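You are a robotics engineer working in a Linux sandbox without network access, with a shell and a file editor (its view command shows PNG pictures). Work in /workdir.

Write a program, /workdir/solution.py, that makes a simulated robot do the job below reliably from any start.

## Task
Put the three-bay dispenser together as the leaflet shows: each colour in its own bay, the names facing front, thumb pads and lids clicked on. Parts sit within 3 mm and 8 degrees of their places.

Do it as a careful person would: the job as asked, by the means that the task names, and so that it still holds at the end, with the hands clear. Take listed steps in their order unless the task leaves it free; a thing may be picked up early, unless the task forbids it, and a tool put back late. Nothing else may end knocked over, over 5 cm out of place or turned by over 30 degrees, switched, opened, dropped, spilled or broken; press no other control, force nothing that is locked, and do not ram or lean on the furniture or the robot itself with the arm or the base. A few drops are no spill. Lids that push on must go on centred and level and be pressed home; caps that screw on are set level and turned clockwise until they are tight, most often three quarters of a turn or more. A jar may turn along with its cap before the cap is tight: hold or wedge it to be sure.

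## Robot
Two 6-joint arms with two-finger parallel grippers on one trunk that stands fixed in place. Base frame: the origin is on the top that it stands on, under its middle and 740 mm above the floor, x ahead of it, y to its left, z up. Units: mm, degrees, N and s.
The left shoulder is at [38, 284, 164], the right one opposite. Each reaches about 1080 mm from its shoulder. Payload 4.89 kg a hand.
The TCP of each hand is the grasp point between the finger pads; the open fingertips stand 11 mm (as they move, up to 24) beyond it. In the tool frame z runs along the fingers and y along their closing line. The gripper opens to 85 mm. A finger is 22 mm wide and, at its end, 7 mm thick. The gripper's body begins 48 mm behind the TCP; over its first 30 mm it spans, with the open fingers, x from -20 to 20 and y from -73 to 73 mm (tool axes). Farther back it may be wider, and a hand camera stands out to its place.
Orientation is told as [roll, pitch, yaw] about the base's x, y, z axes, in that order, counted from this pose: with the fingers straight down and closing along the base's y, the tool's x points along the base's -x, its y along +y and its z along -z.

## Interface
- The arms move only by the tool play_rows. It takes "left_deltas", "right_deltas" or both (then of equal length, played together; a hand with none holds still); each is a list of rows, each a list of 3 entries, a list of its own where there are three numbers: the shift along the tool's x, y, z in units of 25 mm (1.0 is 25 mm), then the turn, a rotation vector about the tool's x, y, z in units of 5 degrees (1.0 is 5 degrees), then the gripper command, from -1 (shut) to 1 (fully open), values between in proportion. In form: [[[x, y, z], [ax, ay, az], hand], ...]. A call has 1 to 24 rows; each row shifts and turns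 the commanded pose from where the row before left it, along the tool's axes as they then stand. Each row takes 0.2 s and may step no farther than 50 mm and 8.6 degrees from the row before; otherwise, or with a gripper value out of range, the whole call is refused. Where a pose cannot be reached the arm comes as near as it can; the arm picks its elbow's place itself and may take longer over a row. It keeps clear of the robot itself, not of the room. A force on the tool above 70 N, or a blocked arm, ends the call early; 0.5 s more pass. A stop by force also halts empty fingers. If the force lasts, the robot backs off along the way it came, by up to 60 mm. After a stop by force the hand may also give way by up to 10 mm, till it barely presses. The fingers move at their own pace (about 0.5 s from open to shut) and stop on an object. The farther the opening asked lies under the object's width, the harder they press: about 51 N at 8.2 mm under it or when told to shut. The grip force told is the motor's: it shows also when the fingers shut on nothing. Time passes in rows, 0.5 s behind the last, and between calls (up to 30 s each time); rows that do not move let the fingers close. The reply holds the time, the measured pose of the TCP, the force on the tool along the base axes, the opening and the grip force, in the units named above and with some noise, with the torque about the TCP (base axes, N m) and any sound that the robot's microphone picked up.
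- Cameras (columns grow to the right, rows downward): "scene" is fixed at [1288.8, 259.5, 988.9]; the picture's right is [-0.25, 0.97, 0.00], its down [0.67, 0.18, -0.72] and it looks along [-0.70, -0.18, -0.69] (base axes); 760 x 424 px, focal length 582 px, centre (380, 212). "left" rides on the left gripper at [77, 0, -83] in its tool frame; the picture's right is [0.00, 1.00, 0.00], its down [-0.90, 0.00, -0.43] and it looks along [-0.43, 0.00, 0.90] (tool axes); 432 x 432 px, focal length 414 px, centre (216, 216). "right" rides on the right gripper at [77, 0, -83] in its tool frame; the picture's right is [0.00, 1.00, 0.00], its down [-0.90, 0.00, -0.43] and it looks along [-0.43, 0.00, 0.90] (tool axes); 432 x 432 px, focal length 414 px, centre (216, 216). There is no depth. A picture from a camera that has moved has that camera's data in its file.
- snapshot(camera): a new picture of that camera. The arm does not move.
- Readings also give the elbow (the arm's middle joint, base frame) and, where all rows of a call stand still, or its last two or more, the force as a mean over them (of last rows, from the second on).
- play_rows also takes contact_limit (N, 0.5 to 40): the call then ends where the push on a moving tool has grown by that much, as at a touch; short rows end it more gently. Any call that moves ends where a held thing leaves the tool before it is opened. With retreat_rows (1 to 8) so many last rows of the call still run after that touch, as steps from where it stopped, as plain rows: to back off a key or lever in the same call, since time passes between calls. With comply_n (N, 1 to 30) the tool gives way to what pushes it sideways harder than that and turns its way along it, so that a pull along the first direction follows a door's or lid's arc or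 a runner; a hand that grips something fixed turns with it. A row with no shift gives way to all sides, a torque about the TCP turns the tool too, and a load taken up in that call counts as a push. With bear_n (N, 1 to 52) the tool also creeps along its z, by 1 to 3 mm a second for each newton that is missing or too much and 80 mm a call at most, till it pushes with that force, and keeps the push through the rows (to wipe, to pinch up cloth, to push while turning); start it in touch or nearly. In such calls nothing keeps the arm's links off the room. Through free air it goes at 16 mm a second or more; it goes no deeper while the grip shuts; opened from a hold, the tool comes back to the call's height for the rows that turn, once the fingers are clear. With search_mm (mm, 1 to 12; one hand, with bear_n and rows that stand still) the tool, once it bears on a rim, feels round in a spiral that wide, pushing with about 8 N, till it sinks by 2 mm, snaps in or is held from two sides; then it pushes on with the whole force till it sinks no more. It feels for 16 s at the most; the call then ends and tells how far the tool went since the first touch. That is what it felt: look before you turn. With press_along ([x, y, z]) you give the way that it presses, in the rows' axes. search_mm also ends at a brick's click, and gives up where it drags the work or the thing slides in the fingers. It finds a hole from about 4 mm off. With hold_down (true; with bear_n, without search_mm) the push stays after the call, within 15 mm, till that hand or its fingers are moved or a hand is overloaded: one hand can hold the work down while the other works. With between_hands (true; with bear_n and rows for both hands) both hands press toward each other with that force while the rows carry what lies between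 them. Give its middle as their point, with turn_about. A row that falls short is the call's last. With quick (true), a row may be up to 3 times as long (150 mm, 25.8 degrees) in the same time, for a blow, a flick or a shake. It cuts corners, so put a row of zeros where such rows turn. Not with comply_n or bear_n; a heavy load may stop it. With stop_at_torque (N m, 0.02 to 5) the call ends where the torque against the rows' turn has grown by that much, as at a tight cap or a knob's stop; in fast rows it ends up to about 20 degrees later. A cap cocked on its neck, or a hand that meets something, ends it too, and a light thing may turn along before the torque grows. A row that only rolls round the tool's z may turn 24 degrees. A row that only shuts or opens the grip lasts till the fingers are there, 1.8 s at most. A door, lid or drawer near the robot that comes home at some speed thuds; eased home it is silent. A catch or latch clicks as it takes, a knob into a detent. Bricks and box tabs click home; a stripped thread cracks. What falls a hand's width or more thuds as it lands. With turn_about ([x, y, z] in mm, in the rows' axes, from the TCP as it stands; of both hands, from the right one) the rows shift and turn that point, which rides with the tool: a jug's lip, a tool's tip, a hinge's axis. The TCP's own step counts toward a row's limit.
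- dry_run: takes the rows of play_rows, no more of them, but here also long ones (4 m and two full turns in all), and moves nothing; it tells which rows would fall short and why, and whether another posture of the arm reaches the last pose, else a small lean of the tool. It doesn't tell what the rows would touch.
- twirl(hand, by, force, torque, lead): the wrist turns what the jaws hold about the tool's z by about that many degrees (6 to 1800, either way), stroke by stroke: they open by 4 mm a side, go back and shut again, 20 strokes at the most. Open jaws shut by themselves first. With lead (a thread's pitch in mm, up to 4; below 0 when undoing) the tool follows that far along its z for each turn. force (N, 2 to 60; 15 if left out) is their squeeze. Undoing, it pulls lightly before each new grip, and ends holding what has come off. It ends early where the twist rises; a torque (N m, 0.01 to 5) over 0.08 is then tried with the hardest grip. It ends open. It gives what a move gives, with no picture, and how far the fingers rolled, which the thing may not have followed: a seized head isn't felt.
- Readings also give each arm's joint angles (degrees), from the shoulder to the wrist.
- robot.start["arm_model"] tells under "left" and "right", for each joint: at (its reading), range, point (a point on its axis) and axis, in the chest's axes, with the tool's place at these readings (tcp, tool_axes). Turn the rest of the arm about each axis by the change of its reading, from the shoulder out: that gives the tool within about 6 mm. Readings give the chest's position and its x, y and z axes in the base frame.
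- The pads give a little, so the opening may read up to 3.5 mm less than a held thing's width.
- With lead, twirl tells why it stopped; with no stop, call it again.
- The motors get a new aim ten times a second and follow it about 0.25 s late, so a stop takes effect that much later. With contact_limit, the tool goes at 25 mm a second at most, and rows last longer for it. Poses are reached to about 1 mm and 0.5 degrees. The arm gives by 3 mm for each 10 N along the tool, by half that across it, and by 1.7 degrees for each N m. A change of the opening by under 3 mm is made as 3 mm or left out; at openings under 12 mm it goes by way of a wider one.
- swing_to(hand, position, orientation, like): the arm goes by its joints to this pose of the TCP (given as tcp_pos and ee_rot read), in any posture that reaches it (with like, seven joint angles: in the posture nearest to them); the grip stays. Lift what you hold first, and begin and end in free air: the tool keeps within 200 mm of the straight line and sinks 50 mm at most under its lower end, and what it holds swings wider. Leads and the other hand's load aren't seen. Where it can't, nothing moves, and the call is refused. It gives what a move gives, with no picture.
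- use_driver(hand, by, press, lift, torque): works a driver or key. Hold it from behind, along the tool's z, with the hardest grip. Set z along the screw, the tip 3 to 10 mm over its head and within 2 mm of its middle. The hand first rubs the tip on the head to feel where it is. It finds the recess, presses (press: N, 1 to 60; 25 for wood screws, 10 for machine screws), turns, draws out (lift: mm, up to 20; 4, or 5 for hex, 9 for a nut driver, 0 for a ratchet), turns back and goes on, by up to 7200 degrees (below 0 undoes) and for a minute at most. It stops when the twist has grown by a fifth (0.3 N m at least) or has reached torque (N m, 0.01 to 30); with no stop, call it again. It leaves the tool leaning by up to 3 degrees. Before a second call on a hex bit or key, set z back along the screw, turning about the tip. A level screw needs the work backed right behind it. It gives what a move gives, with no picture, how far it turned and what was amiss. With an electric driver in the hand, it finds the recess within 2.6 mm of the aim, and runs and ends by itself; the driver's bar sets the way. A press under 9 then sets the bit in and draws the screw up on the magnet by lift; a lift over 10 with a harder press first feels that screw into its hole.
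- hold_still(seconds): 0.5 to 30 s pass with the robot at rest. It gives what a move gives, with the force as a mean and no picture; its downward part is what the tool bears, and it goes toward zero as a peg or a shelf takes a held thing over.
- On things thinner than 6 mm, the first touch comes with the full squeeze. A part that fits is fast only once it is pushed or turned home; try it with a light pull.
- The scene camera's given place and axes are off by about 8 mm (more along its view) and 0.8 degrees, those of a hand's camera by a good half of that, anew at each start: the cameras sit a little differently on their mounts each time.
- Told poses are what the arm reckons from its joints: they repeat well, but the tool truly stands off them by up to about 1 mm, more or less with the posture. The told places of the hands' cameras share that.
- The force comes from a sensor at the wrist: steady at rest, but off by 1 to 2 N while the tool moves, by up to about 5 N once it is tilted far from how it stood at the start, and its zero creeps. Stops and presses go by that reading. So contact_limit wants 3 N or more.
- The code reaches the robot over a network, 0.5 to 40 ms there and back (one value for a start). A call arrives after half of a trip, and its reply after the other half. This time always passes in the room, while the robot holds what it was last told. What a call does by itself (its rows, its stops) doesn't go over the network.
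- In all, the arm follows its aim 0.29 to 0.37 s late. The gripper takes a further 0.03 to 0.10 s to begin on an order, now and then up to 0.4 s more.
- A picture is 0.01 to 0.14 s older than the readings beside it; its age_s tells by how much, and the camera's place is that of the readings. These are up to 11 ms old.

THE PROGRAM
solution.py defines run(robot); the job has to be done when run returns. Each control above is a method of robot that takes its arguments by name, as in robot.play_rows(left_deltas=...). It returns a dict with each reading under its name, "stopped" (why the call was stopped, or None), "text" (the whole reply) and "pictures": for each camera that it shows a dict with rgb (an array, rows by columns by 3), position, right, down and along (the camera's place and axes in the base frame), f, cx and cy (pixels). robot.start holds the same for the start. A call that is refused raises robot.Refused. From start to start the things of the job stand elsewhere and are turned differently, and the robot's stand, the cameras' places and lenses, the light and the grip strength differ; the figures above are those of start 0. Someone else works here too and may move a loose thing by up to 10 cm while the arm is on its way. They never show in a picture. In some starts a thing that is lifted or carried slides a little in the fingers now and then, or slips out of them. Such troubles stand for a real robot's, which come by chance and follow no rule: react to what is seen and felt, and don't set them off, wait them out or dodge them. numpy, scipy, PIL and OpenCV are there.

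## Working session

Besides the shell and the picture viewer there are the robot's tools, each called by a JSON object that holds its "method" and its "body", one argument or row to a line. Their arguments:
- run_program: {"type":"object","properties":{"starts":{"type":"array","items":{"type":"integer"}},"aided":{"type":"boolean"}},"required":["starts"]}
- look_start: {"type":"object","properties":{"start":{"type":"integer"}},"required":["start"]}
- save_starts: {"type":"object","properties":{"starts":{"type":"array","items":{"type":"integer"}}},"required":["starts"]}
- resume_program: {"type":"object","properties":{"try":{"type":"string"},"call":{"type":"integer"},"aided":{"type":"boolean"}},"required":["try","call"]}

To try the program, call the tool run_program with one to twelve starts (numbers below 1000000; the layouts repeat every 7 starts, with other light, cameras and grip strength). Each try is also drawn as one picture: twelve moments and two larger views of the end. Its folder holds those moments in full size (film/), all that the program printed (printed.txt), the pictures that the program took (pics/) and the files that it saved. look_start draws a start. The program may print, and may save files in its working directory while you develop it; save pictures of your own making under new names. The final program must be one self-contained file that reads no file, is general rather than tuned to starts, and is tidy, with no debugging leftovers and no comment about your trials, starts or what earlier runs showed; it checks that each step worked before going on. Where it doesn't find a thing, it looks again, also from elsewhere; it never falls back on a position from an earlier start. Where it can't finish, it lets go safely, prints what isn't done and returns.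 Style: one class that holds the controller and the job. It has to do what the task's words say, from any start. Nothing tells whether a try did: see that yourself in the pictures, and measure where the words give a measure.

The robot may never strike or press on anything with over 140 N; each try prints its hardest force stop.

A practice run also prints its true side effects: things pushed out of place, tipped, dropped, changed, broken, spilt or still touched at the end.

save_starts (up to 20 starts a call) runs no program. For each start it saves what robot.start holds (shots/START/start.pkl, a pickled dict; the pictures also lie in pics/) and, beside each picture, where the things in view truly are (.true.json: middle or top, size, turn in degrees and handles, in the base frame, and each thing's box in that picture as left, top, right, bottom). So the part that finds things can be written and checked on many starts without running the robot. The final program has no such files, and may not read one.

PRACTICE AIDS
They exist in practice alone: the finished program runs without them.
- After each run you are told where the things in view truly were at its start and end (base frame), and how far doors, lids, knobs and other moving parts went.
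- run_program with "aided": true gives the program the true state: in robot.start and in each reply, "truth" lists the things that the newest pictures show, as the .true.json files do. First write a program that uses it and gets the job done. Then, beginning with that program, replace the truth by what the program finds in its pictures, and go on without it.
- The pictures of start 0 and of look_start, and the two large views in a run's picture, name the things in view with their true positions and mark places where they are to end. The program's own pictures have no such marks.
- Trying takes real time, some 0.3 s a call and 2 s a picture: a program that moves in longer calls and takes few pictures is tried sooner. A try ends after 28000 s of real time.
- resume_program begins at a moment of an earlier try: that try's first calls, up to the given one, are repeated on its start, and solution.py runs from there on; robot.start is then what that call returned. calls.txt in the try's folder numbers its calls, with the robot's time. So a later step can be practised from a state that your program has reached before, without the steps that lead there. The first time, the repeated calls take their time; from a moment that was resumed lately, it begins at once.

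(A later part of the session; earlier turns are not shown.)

```bash
cd /workdir && wc -l src/*.py dev/debug.py && cat src/a_geometry.py
```

```text
  374 src/a_geometry.py
   49 src/b_pictures.py
  124 src/c_motion.py
  174 src/d_seeing.py
  211 src/e_finding.py
  281 src/f_job.py
  165 dev/debug.py
 1378 total
"""Puts the three-bay dispenser together with the right arm and its hand camera.

Things are modelled as groups of convex solids. The same models serve to find
things in pictures, to measure their poses and to keep the hand clear of them.
Poses are 4 x 4 matrices in the base frame; units are mm, degrees and N.
A step that goes wrong raises RuntimeError; the table is then surveyed afresh.
"""
from itertools import permutations, product
from types import SimpleNamespace as Record

import cv2
import numpy as np
from scipy.spatial.transform import Rotation

UP = np.array([0.0, 0.0, 1.0])
FINGERS_DOWN = np.diag([-1.0, 1.0, -1.0, 1.0])
COLOURS = ("yellow", "pink", "teal")


# ---- Poses ----

def shift(x=0.0, y=0.0, z=0.0):
    pose = np.eye(4)
    pose[:3, 3] = x, y, z
    return pose


def turn(x=0.0, y=0.0, z=0.0):
    """The pose turned by a rotation vector."""
    pose = np.eye(4)
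    pose[:3, :3] = cv2.Rodrigues(np.radians([x, y, z], dtype=float))[0]
    return pose


def inverse(pose):
    return np.linalg.inv(pose)


def carry(pose, points):
    return np.asarray(points) @ pose[:3, :3].T + pose[:3, 3]


def change(start, goal):
    """The shift and the rotation vector that lead from start to goal, in the axes of start."""
    pose = inverse(start) @ goal
    return pose[:3, 3], Rotation.from_matrix(pose[:3, :3]).as_rotvec(degrees=True)


def apart(one, other):
    """The distance and the angle between two poses."""
    return np.linalg.norm(change(one, other), axis=1)


def lean(pose):
    """The angle between a pose's z axis and the vertical."""
    return np.degrees(np.arccos(np.clip(pose[2, 2], -1, 1)))


def yaw(pose):
    return np.degrees(np.arctan2(pose[1, 0] - pose[0, 1], pose[0, 0] + pose[1, 1]))


def unit(vectors):
    return vectors / (np.linalg.norm(vectors, axis=-1, keepdims=True) + 1e-12)


def ramp(values, low, high):
    return np.clip((values - low) / (high - low), 0, 1)


# ---- Solids ----

def disc(radius):
    angles = np.radians(np.arange(0, 360, 12))
    return radius * np.c_[np.cos(angles), np.sin(angles)]


def oblong(width, depth, corner=0.0):
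    signs = np.array([[1, 1], [-1, 1], [-1, -1], [1, -1]])
    if not corner:
        return signs * [width / 2, depth / 2]
    angles = np.radians(90 * np.arange(4)[:, None] + [10, 45, 80])
    arcs = corner * np.stack([np.cos(angles), np.sin(angles)], -1)
    return (arcs + (signs * [width / 2 - corner, depth / 2 - corner])[:, None]).reshape(-1, 2)


def solid(colour, outline, heights, scales=1.0, at=(0, 0), pitch=3.5, printed=False):
    """A convex solid lofted from an outline: its face planes and points along its edges.

    A colour of None marks a solid whose edges are of no use in pictures.
    """
    count, levels = len(outline), len(heights)
    scales = np.broadcast_to(scales, levels)
    rings = np.array([np.c_[outline * s + at, np.full(count, z)] for z, s in zip(heights, scales)])
    ahead = np.roll(rings, -1, axis=1)
    sides = unit(np.cross(ahead[:-1] - rings[:-1], rings[1:] - rings[:-1])).reshape(-1, 3)
    normals = np.vstack([sides, -UP, UP])
    offsets = (rings.reshape(-1, 3) @ normals.T).max(0)
    faces = np.arange(len(sides)).reshape(-1, count)
    stacked = np.vstack([np.full(count, len(sides)), faces, np.full(count, len(sides) + 1)])
    starts = np.vstack([*rings, *rings[:-1]])
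    spans = np.vstack([*(ahead - rings), *(rings[1:] - rings[:-1])])
    pairs = np.c_[np.r_[stacked[:-1].ravel(), faces.ravel()],
                  np.r_[stacked[1:].ravel(), np.roll(faces, 1, axis=1).ravel()]]
    shares = np.maximum(1, np.linalg.norm(spans, axis=1) // pitch).astype(int)
    edge = np.repeat(np.arange(len(spans)), shares)
    along = np.concatenate([(np.arange(n) + 0.5) / n for n in shares])
    middle = rings.mean((0, 1))
    return Record(colour=colour, printed=printed, normals=normals, offsets=offsets, corners=rings.reshape(-1, 3),
                  middle=middle, radius=np.linalg.norm(rings - middle, axis=2).max(), pairs=pairs[edge],
                  points=starts[edge] + spans[edge] * along[:, None], tangents=unit(spans[edge]))


def block(colour, xs, ys, zs, **more):
    return solid(colour, oblong(np.ptp(xs), np.ptp(ys)), zs, at=(np.mean(xs), np.mean(ys)), **more)


def placed(body, pose):
    """A copy of a solid, moved by a pose."""
    normals = body.normals @ pose[:3, :3].T
    return Record(**{**vars(body), "normals": normals, "offsets": body.offsets + normals @ pose[:3, 3],
                     "corners": carry(pose, body.corners), "middle": carry(pose, body.middle),
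                     "points": carry(pose, body.points), "tangents": body.tangents @ pose[:3, :3].T})


def thing(kind, solids, pose=None, colour=None):
    corners = np.vstack([body.corners for body in solids])
    return Record(kind=kind, colour=colour, solids=solids, pose=pose, corners=corners,
                  points=np.vstack([body.points for body in solids]), middle=(corners.min(0) + corners.max(0)) / 2)


def posed(item, pose):
    return Record(**{**vars(item), "pose": pose})


def centre(item):
    return carry(item.pose, item.middle)


def resting(item, attitude, level):
    """The pose in which a thing of this attitude rests on a level, with its middle over the origin."""
    return shift(*-carry(attitude, item.middle)[:2], level - carry(attitude, item.corners)[:, 2].min()) @ attitude


def first_hits(eye, rays, things):
    """For each ray from the eye: the solid that it meets first (or None) and how far off."""
    met, depth = np.full(len(rays), None), np.full(len(rays), np.inf)
    for item in things:
        origin, local = carry(inverse(item.pose), eye), rays @ item.pose[:3, :3]
        for body in item.solids:
            toward = body.middle - origin
            near = np.flatnonzero((local @ toward) ** 2 > toward @ toward - body.radius ** 2)
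            if not len(near):
                continue
            slope = local[near] @ body.normals.T + 1e-12
            crossing = (body.offsets - body.normals @ origin) / slope
            enter = np.where(slope < 0, crossing, -np.inf).max(1)
            leave = np.where(slope > 0, crossing, np.inf).min(1)
            hit = (enter < leave) & (enter > 0) & (enter < depth[near])
            met[near[hit]], depth[near[hit]] = body, enter[hit]
    return met, depth


def gap(points, things, enough):
    """The least distance from the points to the things, or `enough` if there is more."""
    for item in things:
        local = carry(inverse(item.pose), points)
        local = local[((local > item.corners.min(0) - enough) & (local < item.corners.max(0) + enough)).all(1)]
        for body in item.solids if len(local) else ():
            enough = min(enough, (local @ body.normals.T - body.offsets).max(1).min())
    return enough


# ---- The things of the job ----

# The frame's x runs along the bays and its front is -y. Parts stand on their own z = 0.
BAYS = (-70.0, 0.0, 70.0)
HOLE_Y, STUD_Y = 12.8, -39.2
ROUND = range(0, 360, 30)

# The parts, in the leaflet's order.
#   seat: y and z in the frame;  spins: turns about its axis that leave the part the same;
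#   grips: width and heading of the fingers;  band: the heights between which they take it;
#   lead: from how far above its seat it can touch;  hover: y and z from the seat, for the last look;
#   push: the force that it gets while gripped;  falls: lean and roll in which it can come to lie;
#   hollow: height, outward sign and outline of an opening, and how much larger the rim around it is.
PARTS = {
    "pump": Record(seat=(HOLE_Y, 38), spins=ROUND, grips=[(33.4, a) for a in ROUND], band=(43, 54), lead=42,
                   hover=(0, 50), push=8, clicks=False, falls=[(77, 0)], hollow=None),
    "pad": Record(seat=(STUD_Y, 76.5), spins=ROUND, grips=[(30, a) for a in ROUND], band=(3.5, 16), lead=11,
                  hover=(-28, 25), push=18, clicks=True, falls=[(90, 0)], hollow=(0, -1, disc(3.5), 3)),
    "chamber": Record(seat=(HOLE_Y, 92), spins=[0], grips=[(50.5, 0), (50.5, 180), (58.6, 90), (58.6, 270)],
                      band=(72, 88), lead=13, hover=(-4, 34), push=14, clicks=False, falls=[(90, 0), (90, 90)],
                      hollow=(100, 1, oblong(44, 36, 18), 1.35)),
    "lid": Record(seat=(HOLE_Y, 185), spins=[0, 180], grips=[(14, 0), (14, 180)], band=(12.5, 23), lead=8,
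                  hover=(0, 26), push=22, clicks=True, falls=[], hollow=None),
}


def frame_solids(colours):
    solids = [block(None, (-115, 115), (-57.5, 57.5), (0, 12), pitch=10),
              block("white", (-108, 108), (38.5, 49.1), (12, 111.4), pitch=6),
              block("white", (-108.2, 108.2), (-17.5, 38.5), (68, 78.3), pitch=6),
              block("white", (-108.2, -102.3), (-17.5, 38.5), (12, 68), pitch=6),
              block("white", (102.3, 108.2), (-17.5, 38.5), (12, 68), pitch=6)]
    for x, colour in zip(BAYS, colours):
        solids += [solid("black", disc(10.1), (78.2, 78.4), at=(x, HOLE_Y)),
                   block(colour, (x - 27.7, x + 27.7), (38.4, 39), (91, 103.2), printed=True),
                   block(None, (x - 16, x + 16), (-55, -17.5), (68, 76), pitch=10),
                   solid(None, oblong(8, 8), (76, 86), at=(x, STUD_Y))]
    return solids


def make_part(kind, colour):
    if kind == "pump":
        solids = [solid(None, disc(9.5), (0, 10, 41), (0.4, 1, 1)),
                  solid("black", disc(16.7), (41, 54)),
                  solid("white", disc(6.1), (54, 64, 66), (1, 1, 0.75))]
    elif kind == "pad":
        solids = [solid(colour, disc(15), (0, 14.6, 17), (1, 1, 0.86))]
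    elif kind == "chamber":
        solids = [solid(colour, oblong(58.6, 50.5, 4.2), (0, 1, 97.8, 100), (0.98, 1, 1, 0.92)),
                  block("not " + colour, (-24, 24), (-25.4, -24), (48.4, 75.6), printed=True)]
    else:
        solids = [solid("white", oblong(50.7, 43.3, 2), (0, 7)),
                  solid("white", oblong(58, 50, 2.3), (7, 10.2)),
                  solid("white", oblong(36, 14, 3), (10.2, 22, 25), (1, 1, 0.8))]
    return thing(kind, solids, colour=colour)


def make_leaflet():
    return thing("leaflet", [placed(block("white", (-210, 210), (0, 4), (0, 303), pitch=12), turn(x=-30))])


def rests(item, level=3.0, fallen=False):
    """The poses in which a thing can stand, or lie after a fall, over the origin."""
    spec = PARTS.get(item.kind)
    if fallen:
        attitudes = [turn(z=a) @ turn(y=tip) @ turn(z=roll) for tip, roll in spec.falls for a in range(0, 360, 12)]
    elif spec:
        attitudes = [turn(z=a) for a in ([0] if spec.spins is ROUND else range(0, 180, 10))]
    else:
        attitudes = [turn(z=a) for a in range(0, 360, 6)]
    return [resting(item, attitude, level) for attitude in attitudes]


def look_alikes(part):
    """The poses in which a part would have the same contour as it has now."""
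    if not PARTS[part.kind].hollow:
        return [part.pose]
    flips = [turn(), turn(y=180)] + ([turn(z=180), turn(x=180)] if part.kind == "chamber" else [])
    return [part.pose @ shift(*part.middle) @ flip @ shift(*-part.middle) for flip in flips]


def mismatch(item, one, other):
    """The distance and the angle between two poses of a thing, as far as they make a difference."""
    spins = PARTS[item.kind].spins if item.kind in PARTS else [0]
    angle = lean(inverse(one) @ other) if spins is ROUND else min(apart(one, other @ turn(z=a))[1] for a in spins)
    return np.linalg.norm(carry(one, item.middle) - carry(other, item.middle)), angle


def alike(item, one, other, distance=15, angle=30):
    return np.less(mismatch(item, one, other), (distance, angle)).all()


# ---- The hand and the arm ----

def finger_reach(opening):
    """How far the fingertips stand beyond the TCP."""
    return np.interp(opening, (0, 30, 50, 70, 85), (24.3, 23.8, 21.4, 16.5, 11))


def make_hand(opening, pose=None):
    """The gripper with its camera and wrist, in the tool frame."""
    tip, half = finger_reach(opening), opening / 2
    solids = [block("black", (-20, 20), (-45, 45), (-75, -48), pitch=9),
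              block("black", (-38, 38), (-45, 45), (-150, -70), pitch=9),
              block("black", (38, 98), (-25, 25), (-118, -98), pitch=9),
              block("black", (62, 98), (-25, 25), (-98, -84), pitch=9),
              block("black", (-55, -38), (-20, 20), (-121, -83), pitch=9),
              solid("black", oblong(90, 90, 40), (-260, -150), pitch=20)]
    for side in (-1, 1):
        solids += [block("black", (-11, 11), side * np.array([half, half + 8]), (tip - 38, tip), pitch=5),
                   block("black", (-14, 14), side * np.array([half + 7, half + 20]), (tip - 48, tip - 22), pitch=6),
                   block("black", (-20, 20), side * np.array([half + 4, half + 31]), (-75, tip - 48), pitch=8)]
    return thing("hand", solids, pose)


def grasps(part):
    """The ways to take a part: the tool's pose in the part's frame, the width, and the tilt from its axis."""
    spec = PARTS[part.kind]
    (low, top), height = spec.band, part.corners[:, 2].max()
    tilts = [*range(-60, 61, 10), *([*range(75, 286, 15)] if spec.hollow else [])]
    for (width, heading), tilt in product(spec.grips, tilts):
        across, along = abs(np.sin(np.radians(tilt))), np.cos(np.radians(tilt))
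        if abs(along) < 0.4:
            level, depth = height / 2, 5
        else:
            level, depth = top if along > 0 else height - top, (top - low - 11 * across) / abs(along)
        pose = turn(z=heading) @ shift(z=level) @ turn(y=tilt) @ FINGERS_DOWN @ shift(z=depth - finger_reach(width))
        yield Record(pose=pose, width=width, tilt=tilt)


def tool_pose(reply, side):
    pose = shift(*reply[f"{side}_tcp_pos"])
    pose[:3, :3] = Rotation.from_euler("xyz", reply[f"{side}_ee_rot"], degrees=True).as_matrix()
    return pose @ FINGERS_DOWN


def make_arm(start, side):
    model, chest = start["arm_model"][side], np.array(start["chest position"])
    turning = np.ptp(model["range"], axis=1) > 1
    at, limits, points, axes = (np.array(model[key], float)[turning] for key in ("at", "range", "point", "axis"))
    return Record(rest=at, limits=limits, points=points + chest, axes=unit(axes), tool=tool_pose(start, side))


def forward(arm, angles):
    """The tool's pose at these joint angles, with a point on each joint's axis and that axis."""
    pose, points, axes = np.eye(4), [], []
    for point, axis, angle in zip(arm.points, arm.axes, angles - arm.rest):
        points.append(carry(pose, point))
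        axes.append(pose[:3, :3] @ axis)
        pose = pose @ shift(*point) @ turn(*axis * angle) @ shift(*-point)
    return pose @ arm.tool, np.array(points), np.array(axes)


def bearing(arm, point):
    return np.degrees(np.arctan2(*(point[:2] - arm.points[0, :2])[::-1]))


def joint_angles(arm, goal):
    """The joint angles that bring the tool to a pose in the arm's usual posture, or None."""
    angles = arm.rest.copy()
    swing = bearing(arm, goal[:3, 3]) - bearing(arm, arm.tool[:3, 3])
    angles[0] += swing * arm.axes[0, 2]
    angles[5] += (yaw(goal @ inverse(arm.tool)) - swing) * arm.axes[5, 2]
    for _ in range(25):
        pose, points, axes = forward(arm, angles)
        offset, rotation = np.array(change(pose, goal)) @ pose[:3, :3].T
        error = np.r_[offset, 200 * np.radians(rotation)]
        if np.linalg.norm(error) < 1:
            return np.r_[angles[:5], (angles[5] + 180) % 360 - 180]
        slopes = np.c_[np.cross(axes, pose[:3, 3] - points), 200 * axes]
        step = np.degrees(np.linalg.solve(slopes @ slopes.T + 100 * np.eye(6), slopes @ error))
        angles += step * min(1, 20 / np.abs(step).max())
    return None


def strain(arm, angles):
    """A cost that grows toward the joints' limits and toward a stretched elbow."""
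    if angles is None:
        return np.inf
    margins = np.r_[angles - arm.limits[:, 0], arm.limits[:, 1] - angles, angles[2] - 25]
    return np.inf if margins.min() < 4 else 3 * (ramp(margins, 25, 4) ** 2).sum()


def paced(poses, step):
    """Poses a row apart along a chain of poses, with half steps at both ends."""
    changes = [change(one, other) for one, other in zip(poses, poses[1:])]
    lengths = [max(np.linalg.norm(offset) / step, np.linalg.norm(rotation) / 8) for offset, rotation in changes]
    marks = np.r_[0, np.cumsum(np.add(lengths, 1e-6))]
    count = int(np.ceil(marks[-1]))
    places = np.interp((np.arange(count) + 0.5) / count * marks[-1], marks, np.arange(len(marks)))
    return [poses[int(p)] @ shift(*p % 1 * changes[int(p)][0]) @ turn(*p % 1 * changes[int(p)][1])
            for p in places] + [poses[-1]]


def rows_through(poses, opening):
    changes = (change(one, other) for one, other in zip(poses, poses[1:]))
    return [[(offset / 25).tolist(), (rotation / 5).tolist(), opening / 42.5 - 1] for offset, rotation in changes]


def at_height(pose, height):
    return shift(z=height - pose[2, 3]) @ pose
```

```bash
cd /workdir && cat src/b_pictures.py src/c_motion.py src/d_seeing.py
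```

```text
# ---- Pictures ----

# For each colour: its hue, how far that may stray, and the saturations between which it begins to count.
TINTS = {"yellow": (46, 22, 0.4, 0.8), "pink": (330, 32, 0.05, 0.22), "teal": (178, 22, 0.2, 0.45)}


def white_balance(pictures):
    """Channel gains that make the whitest things in the pictures neutral."""
    pixels = np.vstack([np.reshape(picture["rgb"], (-1, 3)) for picture in pictures]).astype(np.float32)
    pixels = pixels[pixels.max(1) < 250]
    white = pixels[pixels.min(1) >= np.percentile(pixels.min(1), 97)].mean(0)
    return np.clip(white.mean() / white, 0.88, 1.12)


def colour_maps(image):
    """For each colour a picture that is high where that colour shows."""
    hue, saturation, value = cv2.split(cv2.cvtColor(cv2.GaussianBlur(image, (0, 0), 0.8), cv2.COLOR_RGB2HSV))
    chroma = saturation * value
    maps = {"white": np.log(np.maximum(value - chroma, 0.25) / 0.25) * ramp(saturation, 0.5, 0.25),
            "black": np.log(0.7 / np.clip(value + chroma, 0.1, 0.7))}
    for colour, (middle, width, pale, full) in TINTS.items():
        off = np.abs((hue - middle + 180) % 360 - 180)
        pure = ramp(off, width + 10, width) * ramp(saturation, pale, full) * np.log1p(chroma / 0.02) / 5
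        maps[colour] = pure * (0.7 + 0.5 * value) + 0.4 * ramp(off, width + 40, width + 10) * ramp(chroma, 0, 0.12)
        maps["not " + colour] = -maps[colour]
    return maps


def sample(image, pixels):
    """The picture's values at a two-dimensional array of pixel positions."""
    return cv2.remap(image, pixels.astype(np.float32), None, cv2.INTER_LINEAR, borderMode=cv2.BORDER_REPLICATE)


def camera_pose(picture):
    left, _, right = np.linalg.svd(np.c_[picture["right"], picture["down"], picture["along"]])
    pose = shift(*picture["position"])
    pose[:3, :3] = left @ right
    return pose


def make_view(picture, hand, gains):
    raw = np.asarray(picture["rgb"], np.float32) / 255
    image = np.minimum(raw * gains / gains.min(), 1).astype(np.float32)
    lab = cv2.cvtColor(image, cv2.COLOR_RGB2Lab)
    return Record(told=camera_pose(picture), f=picture["f"], centre=np.array([picture["cx"], picture["cy"]]) - 0.5,
                  size=np.array(raw.shape[1::-1]), lab=cv2.GaussianBlur(lab, (0, 0), 0.7),
                  maps=colour_maps(image), picture=picture, hand=hand, found={})


# ---- The controller ----

# Places on the table that the camera is aimed at in a survey; the first three are always looked at.
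SWEEP = ((230, -190), (390, 30), (560, 270), (420, 200), (600, 60), (200, -20), (440, -190), (700, 330), (380, 400))
SURVEY_HEIGHT = 430
MOST_SETBACKS = 24


class Assembler:
    def __init__(self, robot):
        self.robot = robot
        self.arm = make_arm(robot.start, "right")
        self.held, self.clicked = None, False
        self.note(robot.start)
        self.aim, self.opening = self.tool, 85
        self.mount = inverse(self.tool) @ camera_pose(robot.start["pictures"]["right"])
        self.mount_error, self.gains = np.eye(4), None
        self.frame, self.leaflet, self.colours = None, None, [None] * 3
        self.seats = [Record(kind=kind, bay=bay, part=None, pose=None, tries=0) for kind in PARTS for bay in range(3)]
        self.loose, self.spots, self.false_places, self.failed_tools = [], [], [], []

    def around(self, *without):
        """The known things, but for these and the held one."""
        return [item for item in (self.frame, self.leaflet, *self.loose)
                if item and not any(item is other for other in (self.held, *without))]

    # ---- Moving ----

    def note(self, reply):
        self.clicked |= "snap" in str(reply.get("heard"))
        if "right_tcp_pos" in reply:
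            self.tool = tool_pose(reply, "right")
            self.force = np.array(reply["right_ft_force"])
            self.width = reply["right_gripper_width"]
        if self.held:
            self.held.pose = self.tool @ self.held.hold

    def play(self, poses, **options):
        """Lead the tool through poses. Returns False if it was stopped on the way."""
        rows = rows_through([self.aim, *poses], self.opening)
        for first in range(0, len(rows), 24):
            reply = self.robot.play_rows(right_deltas=rows[first:first + 24], **options)
            self.note(reply)
            stopped = reply["stopped"] or ""
            self.aim = self.tool if stopped else poses[:first + 24][-1]
            if self.held and ("left the tool" in stopped or self.width < self.held.width - 6):
                kind, self.held = self.held.kind, None
                raise RuntimeError(f"the {kind} slipped out of the fingers")
            if stopped:
                return False
        return True

    def move(self, *legs, step=45, **options):
        """Go through free air along chains of poses and check that the end was reached."""
        self.aim, poses = self.tool, [self.tool]
        for leg in legs:
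            chain = [poses[-1], *leg]
            if len(poses) == 1 or len(leg) > 1 or apart(*chain).max() > 0.1:
                poses += paced(chain, step)
        if not self.play(poses[1:], **options):
            raise RuntimeError("the hand met something")
        if np.any(apart(self.tool, poses[-1]) > (8, 4)):
            raise RuntimeError("the arm fell short")

    def settle(self, goal):
        """Go a short way and trim what is left."""
        for _ in range(3):
            if np.all(apart(self.tool, goal) < (0.45, 0.4)):
                break
            self.move([goal], step=12)

    def set_fingers(self, opening):
        self.opening = opening
        self.play([self.aim])

    def crossing(self, start, goal, count):
        """Poses on the straight line between two poses, turned as the joints would turn the tool."""
        ends = joint_angles(self.arm, start), joint_angles(self.arm, goal)
        if ends[0] is None or ends[1] is None:
            raise RuntimeError("a pose is out of reach")
        poses = []
        for share in np.linspace(0, 1, count)[1:-1]:
            poses.append(forward(self.arm, ends[0] + share * (ends[1] - ends[0]))[0])
            poses[-1][:3, 3] = start[:3, 3] + share * (goal[:3, 3] - start[:3, 3])
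        return [start, *poses, goal]

    def travel(self, goal):
        """Go up, across at the lowest height that clears all known things, and down."""
        points = make_hand(max(self.width, self.opening)).points
        if self.held:
            points = np.vstack([points, carry(self.held.hold, self.held.points)])
        way = self.crossing(self.tool, goal, 3 + int(apart(self.tool, goal)[0] / 20) + 9)
        height = max(self.tool[2, 3], goal[2, 3])
        while height < SURVEY_HEIGHT:
            swept = np.vstack([carry(at_height(pose, height - 10), points) for pose in way])
            if swept[:, 2].min() > 45 and gap(swept, self.around(), 7) >= 7:
                break
            height += 15
        way = [at_height(pose, height) for pose in way]
        self.move(way[:1], way[1:], [goal])

    def in_reach(self, goal):
        """Ask the robot whether it can come down on a pose from above."""
        above = shift(z=60) @ goal
        height = max(self.tool[2, 3], above[2, 3])
        try:
            way = [at_height(pose, height) for pose in self.crossing(self.tool, above, 8)]
            reply = self.robot.dry_run(right_deltas=rows_through([self.tool, *way, goal], self.opening))
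        except (RuntimeError, self.robot.Refused):
            return False
        return "fall short" not in reply["text"]

    def park_left_arm(self):
        """Raise the left hand and draw it back over its own base, out of the right arm's way."""
        arm = make_arm(self.robot.start, "left")
        angles = arm.rest.copy()
        angles[1:4] = -18, 48, 30
        raised = at_height(arm.tool, max(480, arm.tool[2, 3]))
        rows = rows_through([arm.tool, *paced([arm.tool, raised], 45), *paced([raised, forward(arm, angles)[0]], 45)], 85)
        for first in range(0, len(rows), 24):
            if self.robot.play_rows(left_deltas=rows[first:first + 24])["stopped"]:
                raise RuntimeError("the left arm could not be drawn back")

    # ---- Measuring things in pictures ----

    def snap(self):
        reply = self.robot.snapshot(camera="right")
        self.note(reply)
        gains = np.ones(3) if self.gains is None else self.gains
        return make_view(reply["pictures"]["right"], make_hand(self.width, self.tool), gains)

    def camera(self, view):
        return view.told @ self.mount_error

    def project(self, view, points):
        local = carry(inverse(self.camera(view)), points)
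        return local[..., :2] / np.maximum(local[..., 2:], 1) * view.f + view.centre

    def rays(self, view, pixels):
        return unit(np.c_[(pixels - view.centre) / view.f, np.ones(len(pixels))]) @ self.camera(view)[:3, :3].T

    def in_sight(self, view, item):
        """What can hide a thing in a picture."""
        return [view.hand, *self.around(item), *([self.held] if self.held and self.held is not item else [])]

    def outline(self, view, item, others=()):
        """The points of a thing's edges at which its colour should end in this picture."""
        eye = self.camera(view)[:3, 3]
        local_eye = carry(inverse(item.pose), eye)
        rows, owners = [], []
        for body in item.solids:
            if body.colour:
                facing = body.normals @ local_eye > body.offsets
                rim = facing[body.pairs[:, 0]] != facing[body.pairs[:, 1]]
                points = body.points[rim]
                rows.append([points, points + body.tangents[rim], np.broadcast_to(body.middle, points.shape)])
                owners += [body] * len(points)
        places = carry(item.pose, np.concatenate(rows, axis=1))
        pixels, ahead, middles = self.project(view, places)
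        normals = unit(ahead - pixels) @ [[0, 1], [-1, 0]]
        normals *= np.sign((normals * (pixels - middles)).sum(1, keepdims=True))
        probes = self.rays(view, np.vstack([pixels - 1.5 * normals, pixels + 2 * normals]))
        met, depth = first_hits(eye, probes, [item, *others])
        ends = [inner is own and not (outer and outer.colour == own.colour)
                for own, inner, outer in zip(owners, *met.reshape(2, -1))]
        behind = depth[len(owners):] - np.linalg.norm(places[0] - eye, axis=1)
        keep = np.array(ends, bool) & (behind > -8) & (pixels > 3).all(1) & (pixels < view.size - 4).all(1)
        colours = np.array([body.colour for body in owners])
        return Record(points=places[0][keep], pixels=pixels[keep], normals=normals[keep], colours=colours[keep],
                      view=view)

    @staticmethod
    def contrast(outline, offsets, span):
        """How clearly each outline point's colour ends at each of the pixel offsets (0 to 1)."""
        pixels = outline.pixels[:, None].astype(np.float32) + offsets
        across = (span * outline.normals[:, None]).astype(np.float32)
        drop = np.zeros(pixels.shape[:2], np.float32)
        for colour in set(outline.colours):
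            own, image = outline.colours == colour, outline.view.maps[colour]
            drop[own] = sample(image, pixels[own] - across[own]) - sample(image, pixels[own] + across[own])
        return ramp(drop, 0.05, 0.3)

    def find_edges(self, outline, reach):
        """For each outline point, the offset of the picture's edge along its normal, and whether there is one."""
        if not len(outline.points):
            return np.zeros(0), np.zeros(0, bool)
        steps = np.arange(-reach - 1.5, reach + 1.6, 0.5)
        offsets = outline.normals[:, None] * steps[:, None]
        sideways = (outline.normals @ [[0, 1], [-1, 0]])[:, None]
        profile = sum(sample(outline.view.lab, outline.pixels[:, None] + offsets + k * sideways) for k in (-1, 0, 1))
        slope = np.linalg.norm(profile[:, 2:] - profile[:, :-2], axis=2) / 3
        before, here, after = slope[:, :-2], slope[:, 1:-1], slope[:, 2:]
        steps = steps[2:-2]
        merit = ((here >= before) & (here > after) & (here > 1.5)) * np.sqrt(here) * np.exp(-(steps / reach) ** 2)
        merit *= self.contrast(outline, offsets[:, 2:-2], 2.5) * (self.contrast(outline, offsets[:, 2:-2], 1) > 0)
        best = np.arange(len(merit)), merit.argmax(1)
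        fraction = (before - after)[best] / np.minimum((before - 2 * here + after)[best], -1e-6) / 4
        return steps[best[1]] + np.clip(fraction, -0.5, 0.5), merit[best] > 0.3

    def borne_out(self, item, view):
        """For each point of a thing's outline, whether the picture has a fitting edge there."""
        offsets, found = self.find_edges(self.outline(view, item, self.in_sight(view, item)), 2.5)
        return found & (np.abs(offsets) < 1.8)

    def support(self, item, view):
        """The share of a thing's outline that a picture bears out; a thing mostly hidden gets little."""
        borne = self.borne_out(item, view)
        return borne.sum() / max(len(borne), 28)

    def fit(self, item, views, spread, axes=None, reaches=(9, 5, 3, 2, 2), mount=1e-6):
        """Move a thing until its outline lies on the pictures' edges.

        spread is how far it may be off, along and about the given axes (the base's by default).
        With mount = 1 the camera's place on the hand is corrected too.
        """
        pivot = np.eye(4) if axes is None else axes.copy()
        stiffness = np.r_[np.maximum(spread, 0.01), mount * np.array([5, 5, 5, 0.5, 0.5, 0.5]), 0.3] ** -2.0
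        total = np.zeros(13)
        for reach in reaches:
            pivot[:3, 3] = centre(item)
            slopes, errors = [], []
            for view in views:
                camera, outline = self.camera(view), self.outline(view, item, self.in_sight(view, item))
                offsets, found = self.find_edges(outline, reach)
                local = carry(inverse(camera), outline.points)
                inward = (outline.normals * local[:, :2]).sum(1) / local[:, 2]
                by_camera = np.c_[outline.normals, -inward] * view.f / local[:, 2:]
                by_pivot = by_camera @ camera[:3, :3].T @ pivot[:3, :3]
                levers = carry(inverse(pivot), outline.points)
                slopes.append(np.c_[by_pivot, np.radians(np.cross(levers, by_pivot)), -by_camera,
                                    -np.radians(np.cross(local, by_camera)), np.ones(len(local))][found])
                errors.append(offsets[found] - total[12])
            slopes, errors, step = np.vstack(slopes), np.concatenate(errors), np.zeros(13)
            for scale in (reach, reach / 2, reach / 4, reach / 4):
                weighted = slopes.T / (1 + ((errors - slopes @ step) / scale) ** 2)
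                step = np.linalg.solve(weighted @ slopes + np.diag(stiffness), weighted @ errors - stiffness * total)
            total += step
            item.pose = pivot @ shift(*step[:3]) @ turn(*step[3:6]) @ inverse(pivot) @ item.pose
            self.mount_error = self.mount_error @ shift(*step[6:9]) @ turn(*step[9:12])

    def guesses(self, view, item, poses, count, near=None):
        """The likeliest poses of a thing in a picture, from the poses in which it can rest over the origin."""
        plain = thing(item.kind, [body for body in item.solids if not body.printed])
        eye, height = self.camera(view)[:3, 3], carry(poses[0], item.middle)[2]
        size = max(60, np.ptp(item.corners, axis=0).max() * 0.4)
        moves = np.array(list(product(np.linspace(-0.55, 0.55, 23) * size, repeat=2)))

        def best_move(cell, pose):
            pixels = self.project(view, np.r_[cell, height] + [[0, 0, 0], [1, 0, 0], [0, 1, 0]])
            per_mm = pixels[1:] - pixels[0]
            outline = self.outline(view, posed(plain, shift(*cell) @ pose))
            if len(outline.points) < 20:
                return 0, pose
            span = max(2.5, size / 24 * np.linalg.norm(per_mm, axis=1).max())
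            contrast = self.contrast(outline, (moves @ per_mm).astype(np.float32), span)
            groups = [contrast[outline.colours == colour] for colour in set(outline.colours)]
            scores = np.exp(np.average([np.log((g.sum(0) + 1) / (len(g) + 8)) for g in groups], axis=0,
                                       weights=[np.sqrt(len(g)) for g in groups]))
            return scores.max(), shift(*cell + moves[scores.argmax()]) @ pose

        if near is None:
            colour = next(body.colour for body in plain.solids if body.colour)
            rows, columns = np.nonzero(cv2.erode(view.maps[colour], np.ones((3, 3)))[::2, ::2] > 0.42)
            rays = self.rays(view, 2.0 * np.c_[columns, rows])
            rays = rays[rays[:, 2] < -0.4]
            places = (eye + rays * (height - eye[2]) / rays[:, 2:])[:, :2]
            places = places[np.linalg.norm(places - self.arm.points[0, :2], axis=1) < 1100]
            cells, sizes = np.unique(size * np.round(places / size), axis=0, return_counts=True)
            cells = sorted(cells[sizes > 3], key=lambda cell: -max(best_move(cell, p)[0] for p in poses[::4]))
        else:
            rays = unit(near - eye)
            cells = (eye + rays * (height - eye[2]) / rays[2])[:2] + size * np.vstack([oblong(1, 1), (0, 0)])
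        chosen = []
        for score, pose in sorted((best_move(cell, pose) for cell in cells[:9] for pose in poses),
                                  key=lambda entry: -entry[0]):
            if score > 0.3 and len(chosen) < count and not any(alike(item, pose, other) for other in chosen):
                chosen.append(pose)
        return chosen

    def hollowness(self, part, view):
        """Positive if a part's opening shows dark where it should be, negative if that end looks shut."""
        if not PARTS[part.kind].hollow:
            return 0
        level, outward, opening, rim = PARTS[part.kind].hollow
        rings = np.array([np.c_[opening * scale, np.full(len(opening), level)] for scale in (0.5, 0.75, 1, rim)])
        rings, eye = carry(part.pose, rings), self.camera(view)[:3, 3]
        toward = eye - rings[2]
        hidden = first_hits(eye, -unit(toward), self.in_sight(view, part))[1] < np.linalg.norm(toward, axis=1)
        if hidden.any() or outward * unit(toward[0]) @ part.pose[:3, 2] < 0.3:
            return 0
        light = sample(view.lab, self.project(view, rings))[..., 0] + 5
        return np.clip(0.75 - np.percentile(light[:3], 15) / np.percentile(light[2:], 85), -0.2, 0.2) * 5

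    def likeness(self, part, views):
        """How much speaks for a part's pose: edges that are there, less those that are not, and its opening."""
        return sum((2 * self.borne_out(part, view) - 1).sum() + 25 * self.hollowness(part, view) for view in views)
```

```bash
cd /workdir && cat src/e_finding.py
```

```text
    # ---- Finding things ----

    def look_pose(self, target, heading, elevation, distance):
        """The tool pose at which the camera looks at a point."""
        sight = shift(*target) @ turn(z=heading) @ turn(y=elevation - 90) @ FINGERS_DOWN @ turn(z=90)
        return sight @ shift(z=-distance) @ inverse(self.mount)

    def look_closely(self, item, views, distance):
        """Look at a thing from where much of it shows, and from another side than in the earlier views."""
        hand, options = make_hand(self.opening), []
        earlier = [unit(view.told[:3, 3] - centre(item)) for view in views]
        for heading, elevation in product(yaw(item.pose) + np.arange(0, 360, 30), (52, 66, 80)):
            tool = self.look_pose(centre(item), heading, elevation, distance)
            angles = joint_angles(self.arm, tool)
            if strain(self.arm, angles) > 4 or gap(carry(tool, hand.points), self.around(), 30) < 30:
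                continue
            view = Record(told=tool @ self.mount, f=414, centre=np.full(2, 216), size=np.full(2, 432))
            shown = len(self.outline(view, item, [posed(hand, tool), *self.around(item)]).points)
            novelty = min([0.7] + [np.linalg.norm(unit(view.told[:3, 3] - centre(item)) - way) for way in earlier])
            options.append((shown * novelty / (1 + apart(self.tool, tool)[1] / 900), tool))
        for _, tool in sorted(options, key=lambda option: -option[0])[:20]:
            if self.in_reach(tool):
                self.travel(tool)
                return self.snap()
        raise RuntimeError(f"there is no place from which to look at the {item.kind}")

    def survey(self, least):
        """Look over the table from at least so many places, and from more until all that is needed is found."""
        self.move([at_height(self.tool, max(SURVEY_HEIGHT - 100, self.tool[2, 3]))])
        self.opening, views, framed = 85, [], False
        believed, self.loose = self.loose, []
        for spot in SWEEP:
            radius = np.linalg.norm(spot - self.arm.points[0, :2])
            tool = self.look_pose((*spot, 0), bearing(self.arm, np.array(spot)),
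                                  np.interp(radius, (290, 560, 850), (85, 72, 65)), 570)
            if not self.in_reach(tool):
                continue
            self.travel(tool)
            views.append(self.snap())
            if len(views) < least and spot != SWEEP[-1]:
                continue
            if self.gains is None:
                self.gains = white_balance([view.picture for view in views])
                views = [make_view(view.picture, view.hand, self.gains) for view in views]
            if not framed and self.find_frame(views):
                framed = True
                if not self.leaflet:
                    self.find_leaflet(views)
            if framed and self.find_parts(views, believed):
                return
        if not framed:
            raise RuntimeError("the frame was not found")

    def sightings(self, item, views, poses, count):
        """Fitted copies of a thing at its likeliest places in the pictures, the best supported first."""
        key, found = (item.kind, item.colour, lean(poses[0]) > 10), []
        for view in views:
            if key not in view.found:
                view.found[key] = [posed(item, pose) for pose in self.guesses(view, item, poses, count)]
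                for copy in view.found[key]:
                    self.fit(copy, [view], (8, 8, 0, 0, 0, 8), reaches=(7, 4, 2, 2))
            for copy in view.found[key]:
                pixels = self.project(view, carry(copy.pose, copy.corners))
                inside = ((pixels > 0) & (pixels < view.size)).all(1).mean()
                found.append((self.support(copy, view) * np.sqrt(inside), copy))
        return sorted(found, key=lambda entry: -entry[0])

    def find_leaflet(self, views):
        """Find the leaflet, so as to keep clear of it; it seldom shows whole in one picture."""
        model, best = make_leaflet(), 15
        for leaflet in [posed(model, pose) for view in views for pose in self.guesses(view, model, rests(model, 0), 8)]:
            self.fit(leaflet, views, (20, 20, 0, 0, 0, 6), reaches=(14, 9, 5, 3, 2))
            score = sum((2 * self.borne_out(leaflet, view) - 1).sum() for view in views)
            if score > best:
                found, best = leaflet, score
        self.leaflet = found if best > 15 else None

    def build_frame(self, pose, without=None):
        """Model the frame and the parts seated in it as one thing."""
        self.frame = thing("frame", frame_solids(self.colours) + [
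            placed(body, seat.pose) for seat in self.seats if seat.part and seat is not without
            for body in seat.part.solids], pose)

    def find_frame(self, views):
        """Find the frame, measure it from close by, and with it the camera's place on the hand."""
        if self.frame:
            before = self.frame.pose
            self.fit(self.frame, views, (3, 3, 0, 0, 0, 1))
            still = max(self.support(self.frame, view) for view in views) > 0.6
            still, self.frame.pose = still and alike(self.frame, before, self.frame.pose, 2.5, 1), before
            if still:
                return True
        self.build_frame(None)
        model, self.frame = self.frame, None
        for _, self.frame in self.sightings(model, views, rests(model, 0), 3)[:3]:
            close, mount_error, first = [], self.mount_error, self.colours[0] is None
            for distance in (320, 320, 300, 220) if first else (380, 340):
                close.append(self.look_closely(self.frame, close, distance))
                self.fit(self.frame, close, (10, 10, 0, 0, 0, 5), reaches=(14, 9, 6, 4, 3, 2, 2),
                         mount=1 if first and len(close) > 1 else 1e-6)
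                if self.support(self.frame, close[-1]) < 0.35:
                    break
            else:
                if not first or self.read_bays(close):
                    self.mount_error = mount_error
                    self.fit(self.frame, close, (10, 10, 0, 0, 0, 5), reaches=(14, 9, 6, 4, 3, 2, 2, 2),
                             mount=1 if first else 1e-6)
                    return True
            self.mount_error = mount_error
        self.frame = None
        return False

    def read_bays(self, views):
        """Tell each bay's colour from its label on the frame's wall."""
        facing = max(views, key=lambda view: view.told[:3, 2] @ self.frame.pose[:3, 1])
        labels = [[(bay + x, 38.4, z) for x in range(-24, 25, 3) for z in (94, 97, 100)] for bay in BAYS]
        pixels = self.project(facing, carry(self.frame.pose, labels))
        shown = {colour: sample(facing.maps[colour], pixels).mean(1) for colour in COLOURS}
        order = max(permutations(COLOURS), key=lambda order: sum(shown[c][bay] for bay, c in enumerate(order)))
        if min(shown[colour][bay] for bay, colour in enumerate(order)) < 0.3:
            return False
        self.colours = order
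        self.build_frame(self.frame.pose)
        return True

    def wanted(self, seat):
        return seat.kind, self.colours[seat.bay] if seat.kind in ("pad", "chamber") else None

    def find_parts(self, views, believed):
        """Look for a loose part for each empty seat. Returns whether none is missing."""
        needs = [self.wanted(seat) for seat in self.seats if not seat.part]
        self.loose = []
        for need in sorted(set(needs), key=lambda need: (need[0] != "chamber", str(need))):
            model, count = make_part(*need), needs.count(need)
            found = [(max(self.support(part, view) for view in views), part)
                     for part in believed if (part.kind, part.colour) == need]
            found += self.sightings(model, views, rests(model), 6 + count)
            if PARTS[model.kind].falls and len(self.best_of(found, count, 0.8)) < count:
                found += [(0.85 * support, part)
                          for support, part in self.sightings(model, views, rests(model, fallen=True), 6)]
            self.loose += self.best_of(found, count, 0.45)
        if not self.spots:
            self.spots = [centre(part)[:2] for part in self.loose if part.kind in ("chamber", "lid")]
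        return len(self.loose) == len(needs)

    def best_of(self, found, count, least):
        """The best supported sightings that are of different things; places found empty before count less."""
        def trust(entry):
            support, part = entry
            return support * 0.75 ** sum(np.linalg.norm(centre(part) - place) < 12 for place in self.false_places)

        chosen = []
        for entry in sorted(found, key=trust, reverse=True):
            if trust(entry) >= least and all(np.linalg.norm(centre(entry[1]) - centre(c)) > 28 for c in chosen):
                chosen.append(entry[1])
        return chosen[:count]

    def examine(self, part):
        """Measure a loose part from several sides, until it is plain how it stands or lies."""
        self.loose = [other for other in self.loose if other is not part]
        views, poses, level = [], [part.pose], max(3, carry(part.pose, part.corners)[:, 2].min())
        try:
            while len(views) < 4:
                self.loose.append(part)
                views.append(self.look_closely(part, views, 200 + 0.7 * np.ptp(part.corners[:, 2])))
                self.loose.pop()
                poses += self.guesses(views[-1], part, rests(part, level), 3, centre(part))
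                ranked = self.rank(part, poses, views)
                if PARTS[part.kind].falls and min(self.support(ranked[0][1], view) for view in views) < 0.8:
                    poses += self.guesses(views[-1], part, rests(part, fallen=True), 5, centre(part))
                    ranked = self.rank(part, poses, views)
                (score, best), poses = ranked[0], []
                for _, copy in ranked:
                    if len(poses) < 3 and not any(alike(part, pose, alias) for pose in poses for alias in look_alikes(copy)):
                        poses.append(copy.pose)
                part.pose = best.pose
                rival = max([s for s, copy in ranked if not alike(part, copy.pose, best.pose)], default=-np.inf)
                supports = [self.support(best, view) for view in views]
                if max(supports) < 0.4:
                    break
                if len(views) > 1 and sorted(supports)[-2] > 0.55 and (score - rival > 20 or len(views) == 4):
                    return
        finally:
            self.loose = [other for other in self.loose if other is not part] + [part]
        self.false_places.append(centre(part))
        raise RuntimeError(f"the {part.kind} could not be made out where it was expected")

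    def rank(self, part, poses, views):
        """Fit a part from each of these poses; returns the fitted copies with their likeness, the best first."""
        plain, ranked = thing(part.kind, [body for body in part.solids if not body.printed]), []
        for pose in poses:
            upright = min(lean(pose), 180 - lean(pose)) < 1
            copies = [posed(plain, pose)]
            self.fit(copies[0], views, (8, 8, 2 * len(views), 0, 0, 8), reaches=(12, 7, 4, 2, 2))
            if not upright or min(self.support(copies[0], view) for view in views) < 0.7:
                copies.append(posed(plain, copies[0].pose))
                self.fit(copies[1], views, (6, 6, 6, 8, 8, 8), reaches=(14, 9, 6, 4, 3, 2, 2))
            for handicap, copy in zip((0, 10 * upright), copies):
                for alias in look_alikes(copy):
                    ranked.append((self.likeness(posed(part, alias), views) - handicap, posed(part, alias)))
        return sorted(ranked, key=lambda entry: -entry[0])

    def follow(self, item, view, spread, axes=None, most=(6, 6)):
        """Refine a thing's pose from one picture. Returns False, and leaves the pose, if it is not there."""
        before = item.pose
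        self.fit(item, [view], spread, axes, reaches=(12, 8, 5, 3, 2, 2))
        if self.support(item, view) > 0.42 and alike(item, before, item.pose, *most):
            return True
        item.pose = before
        return False
```

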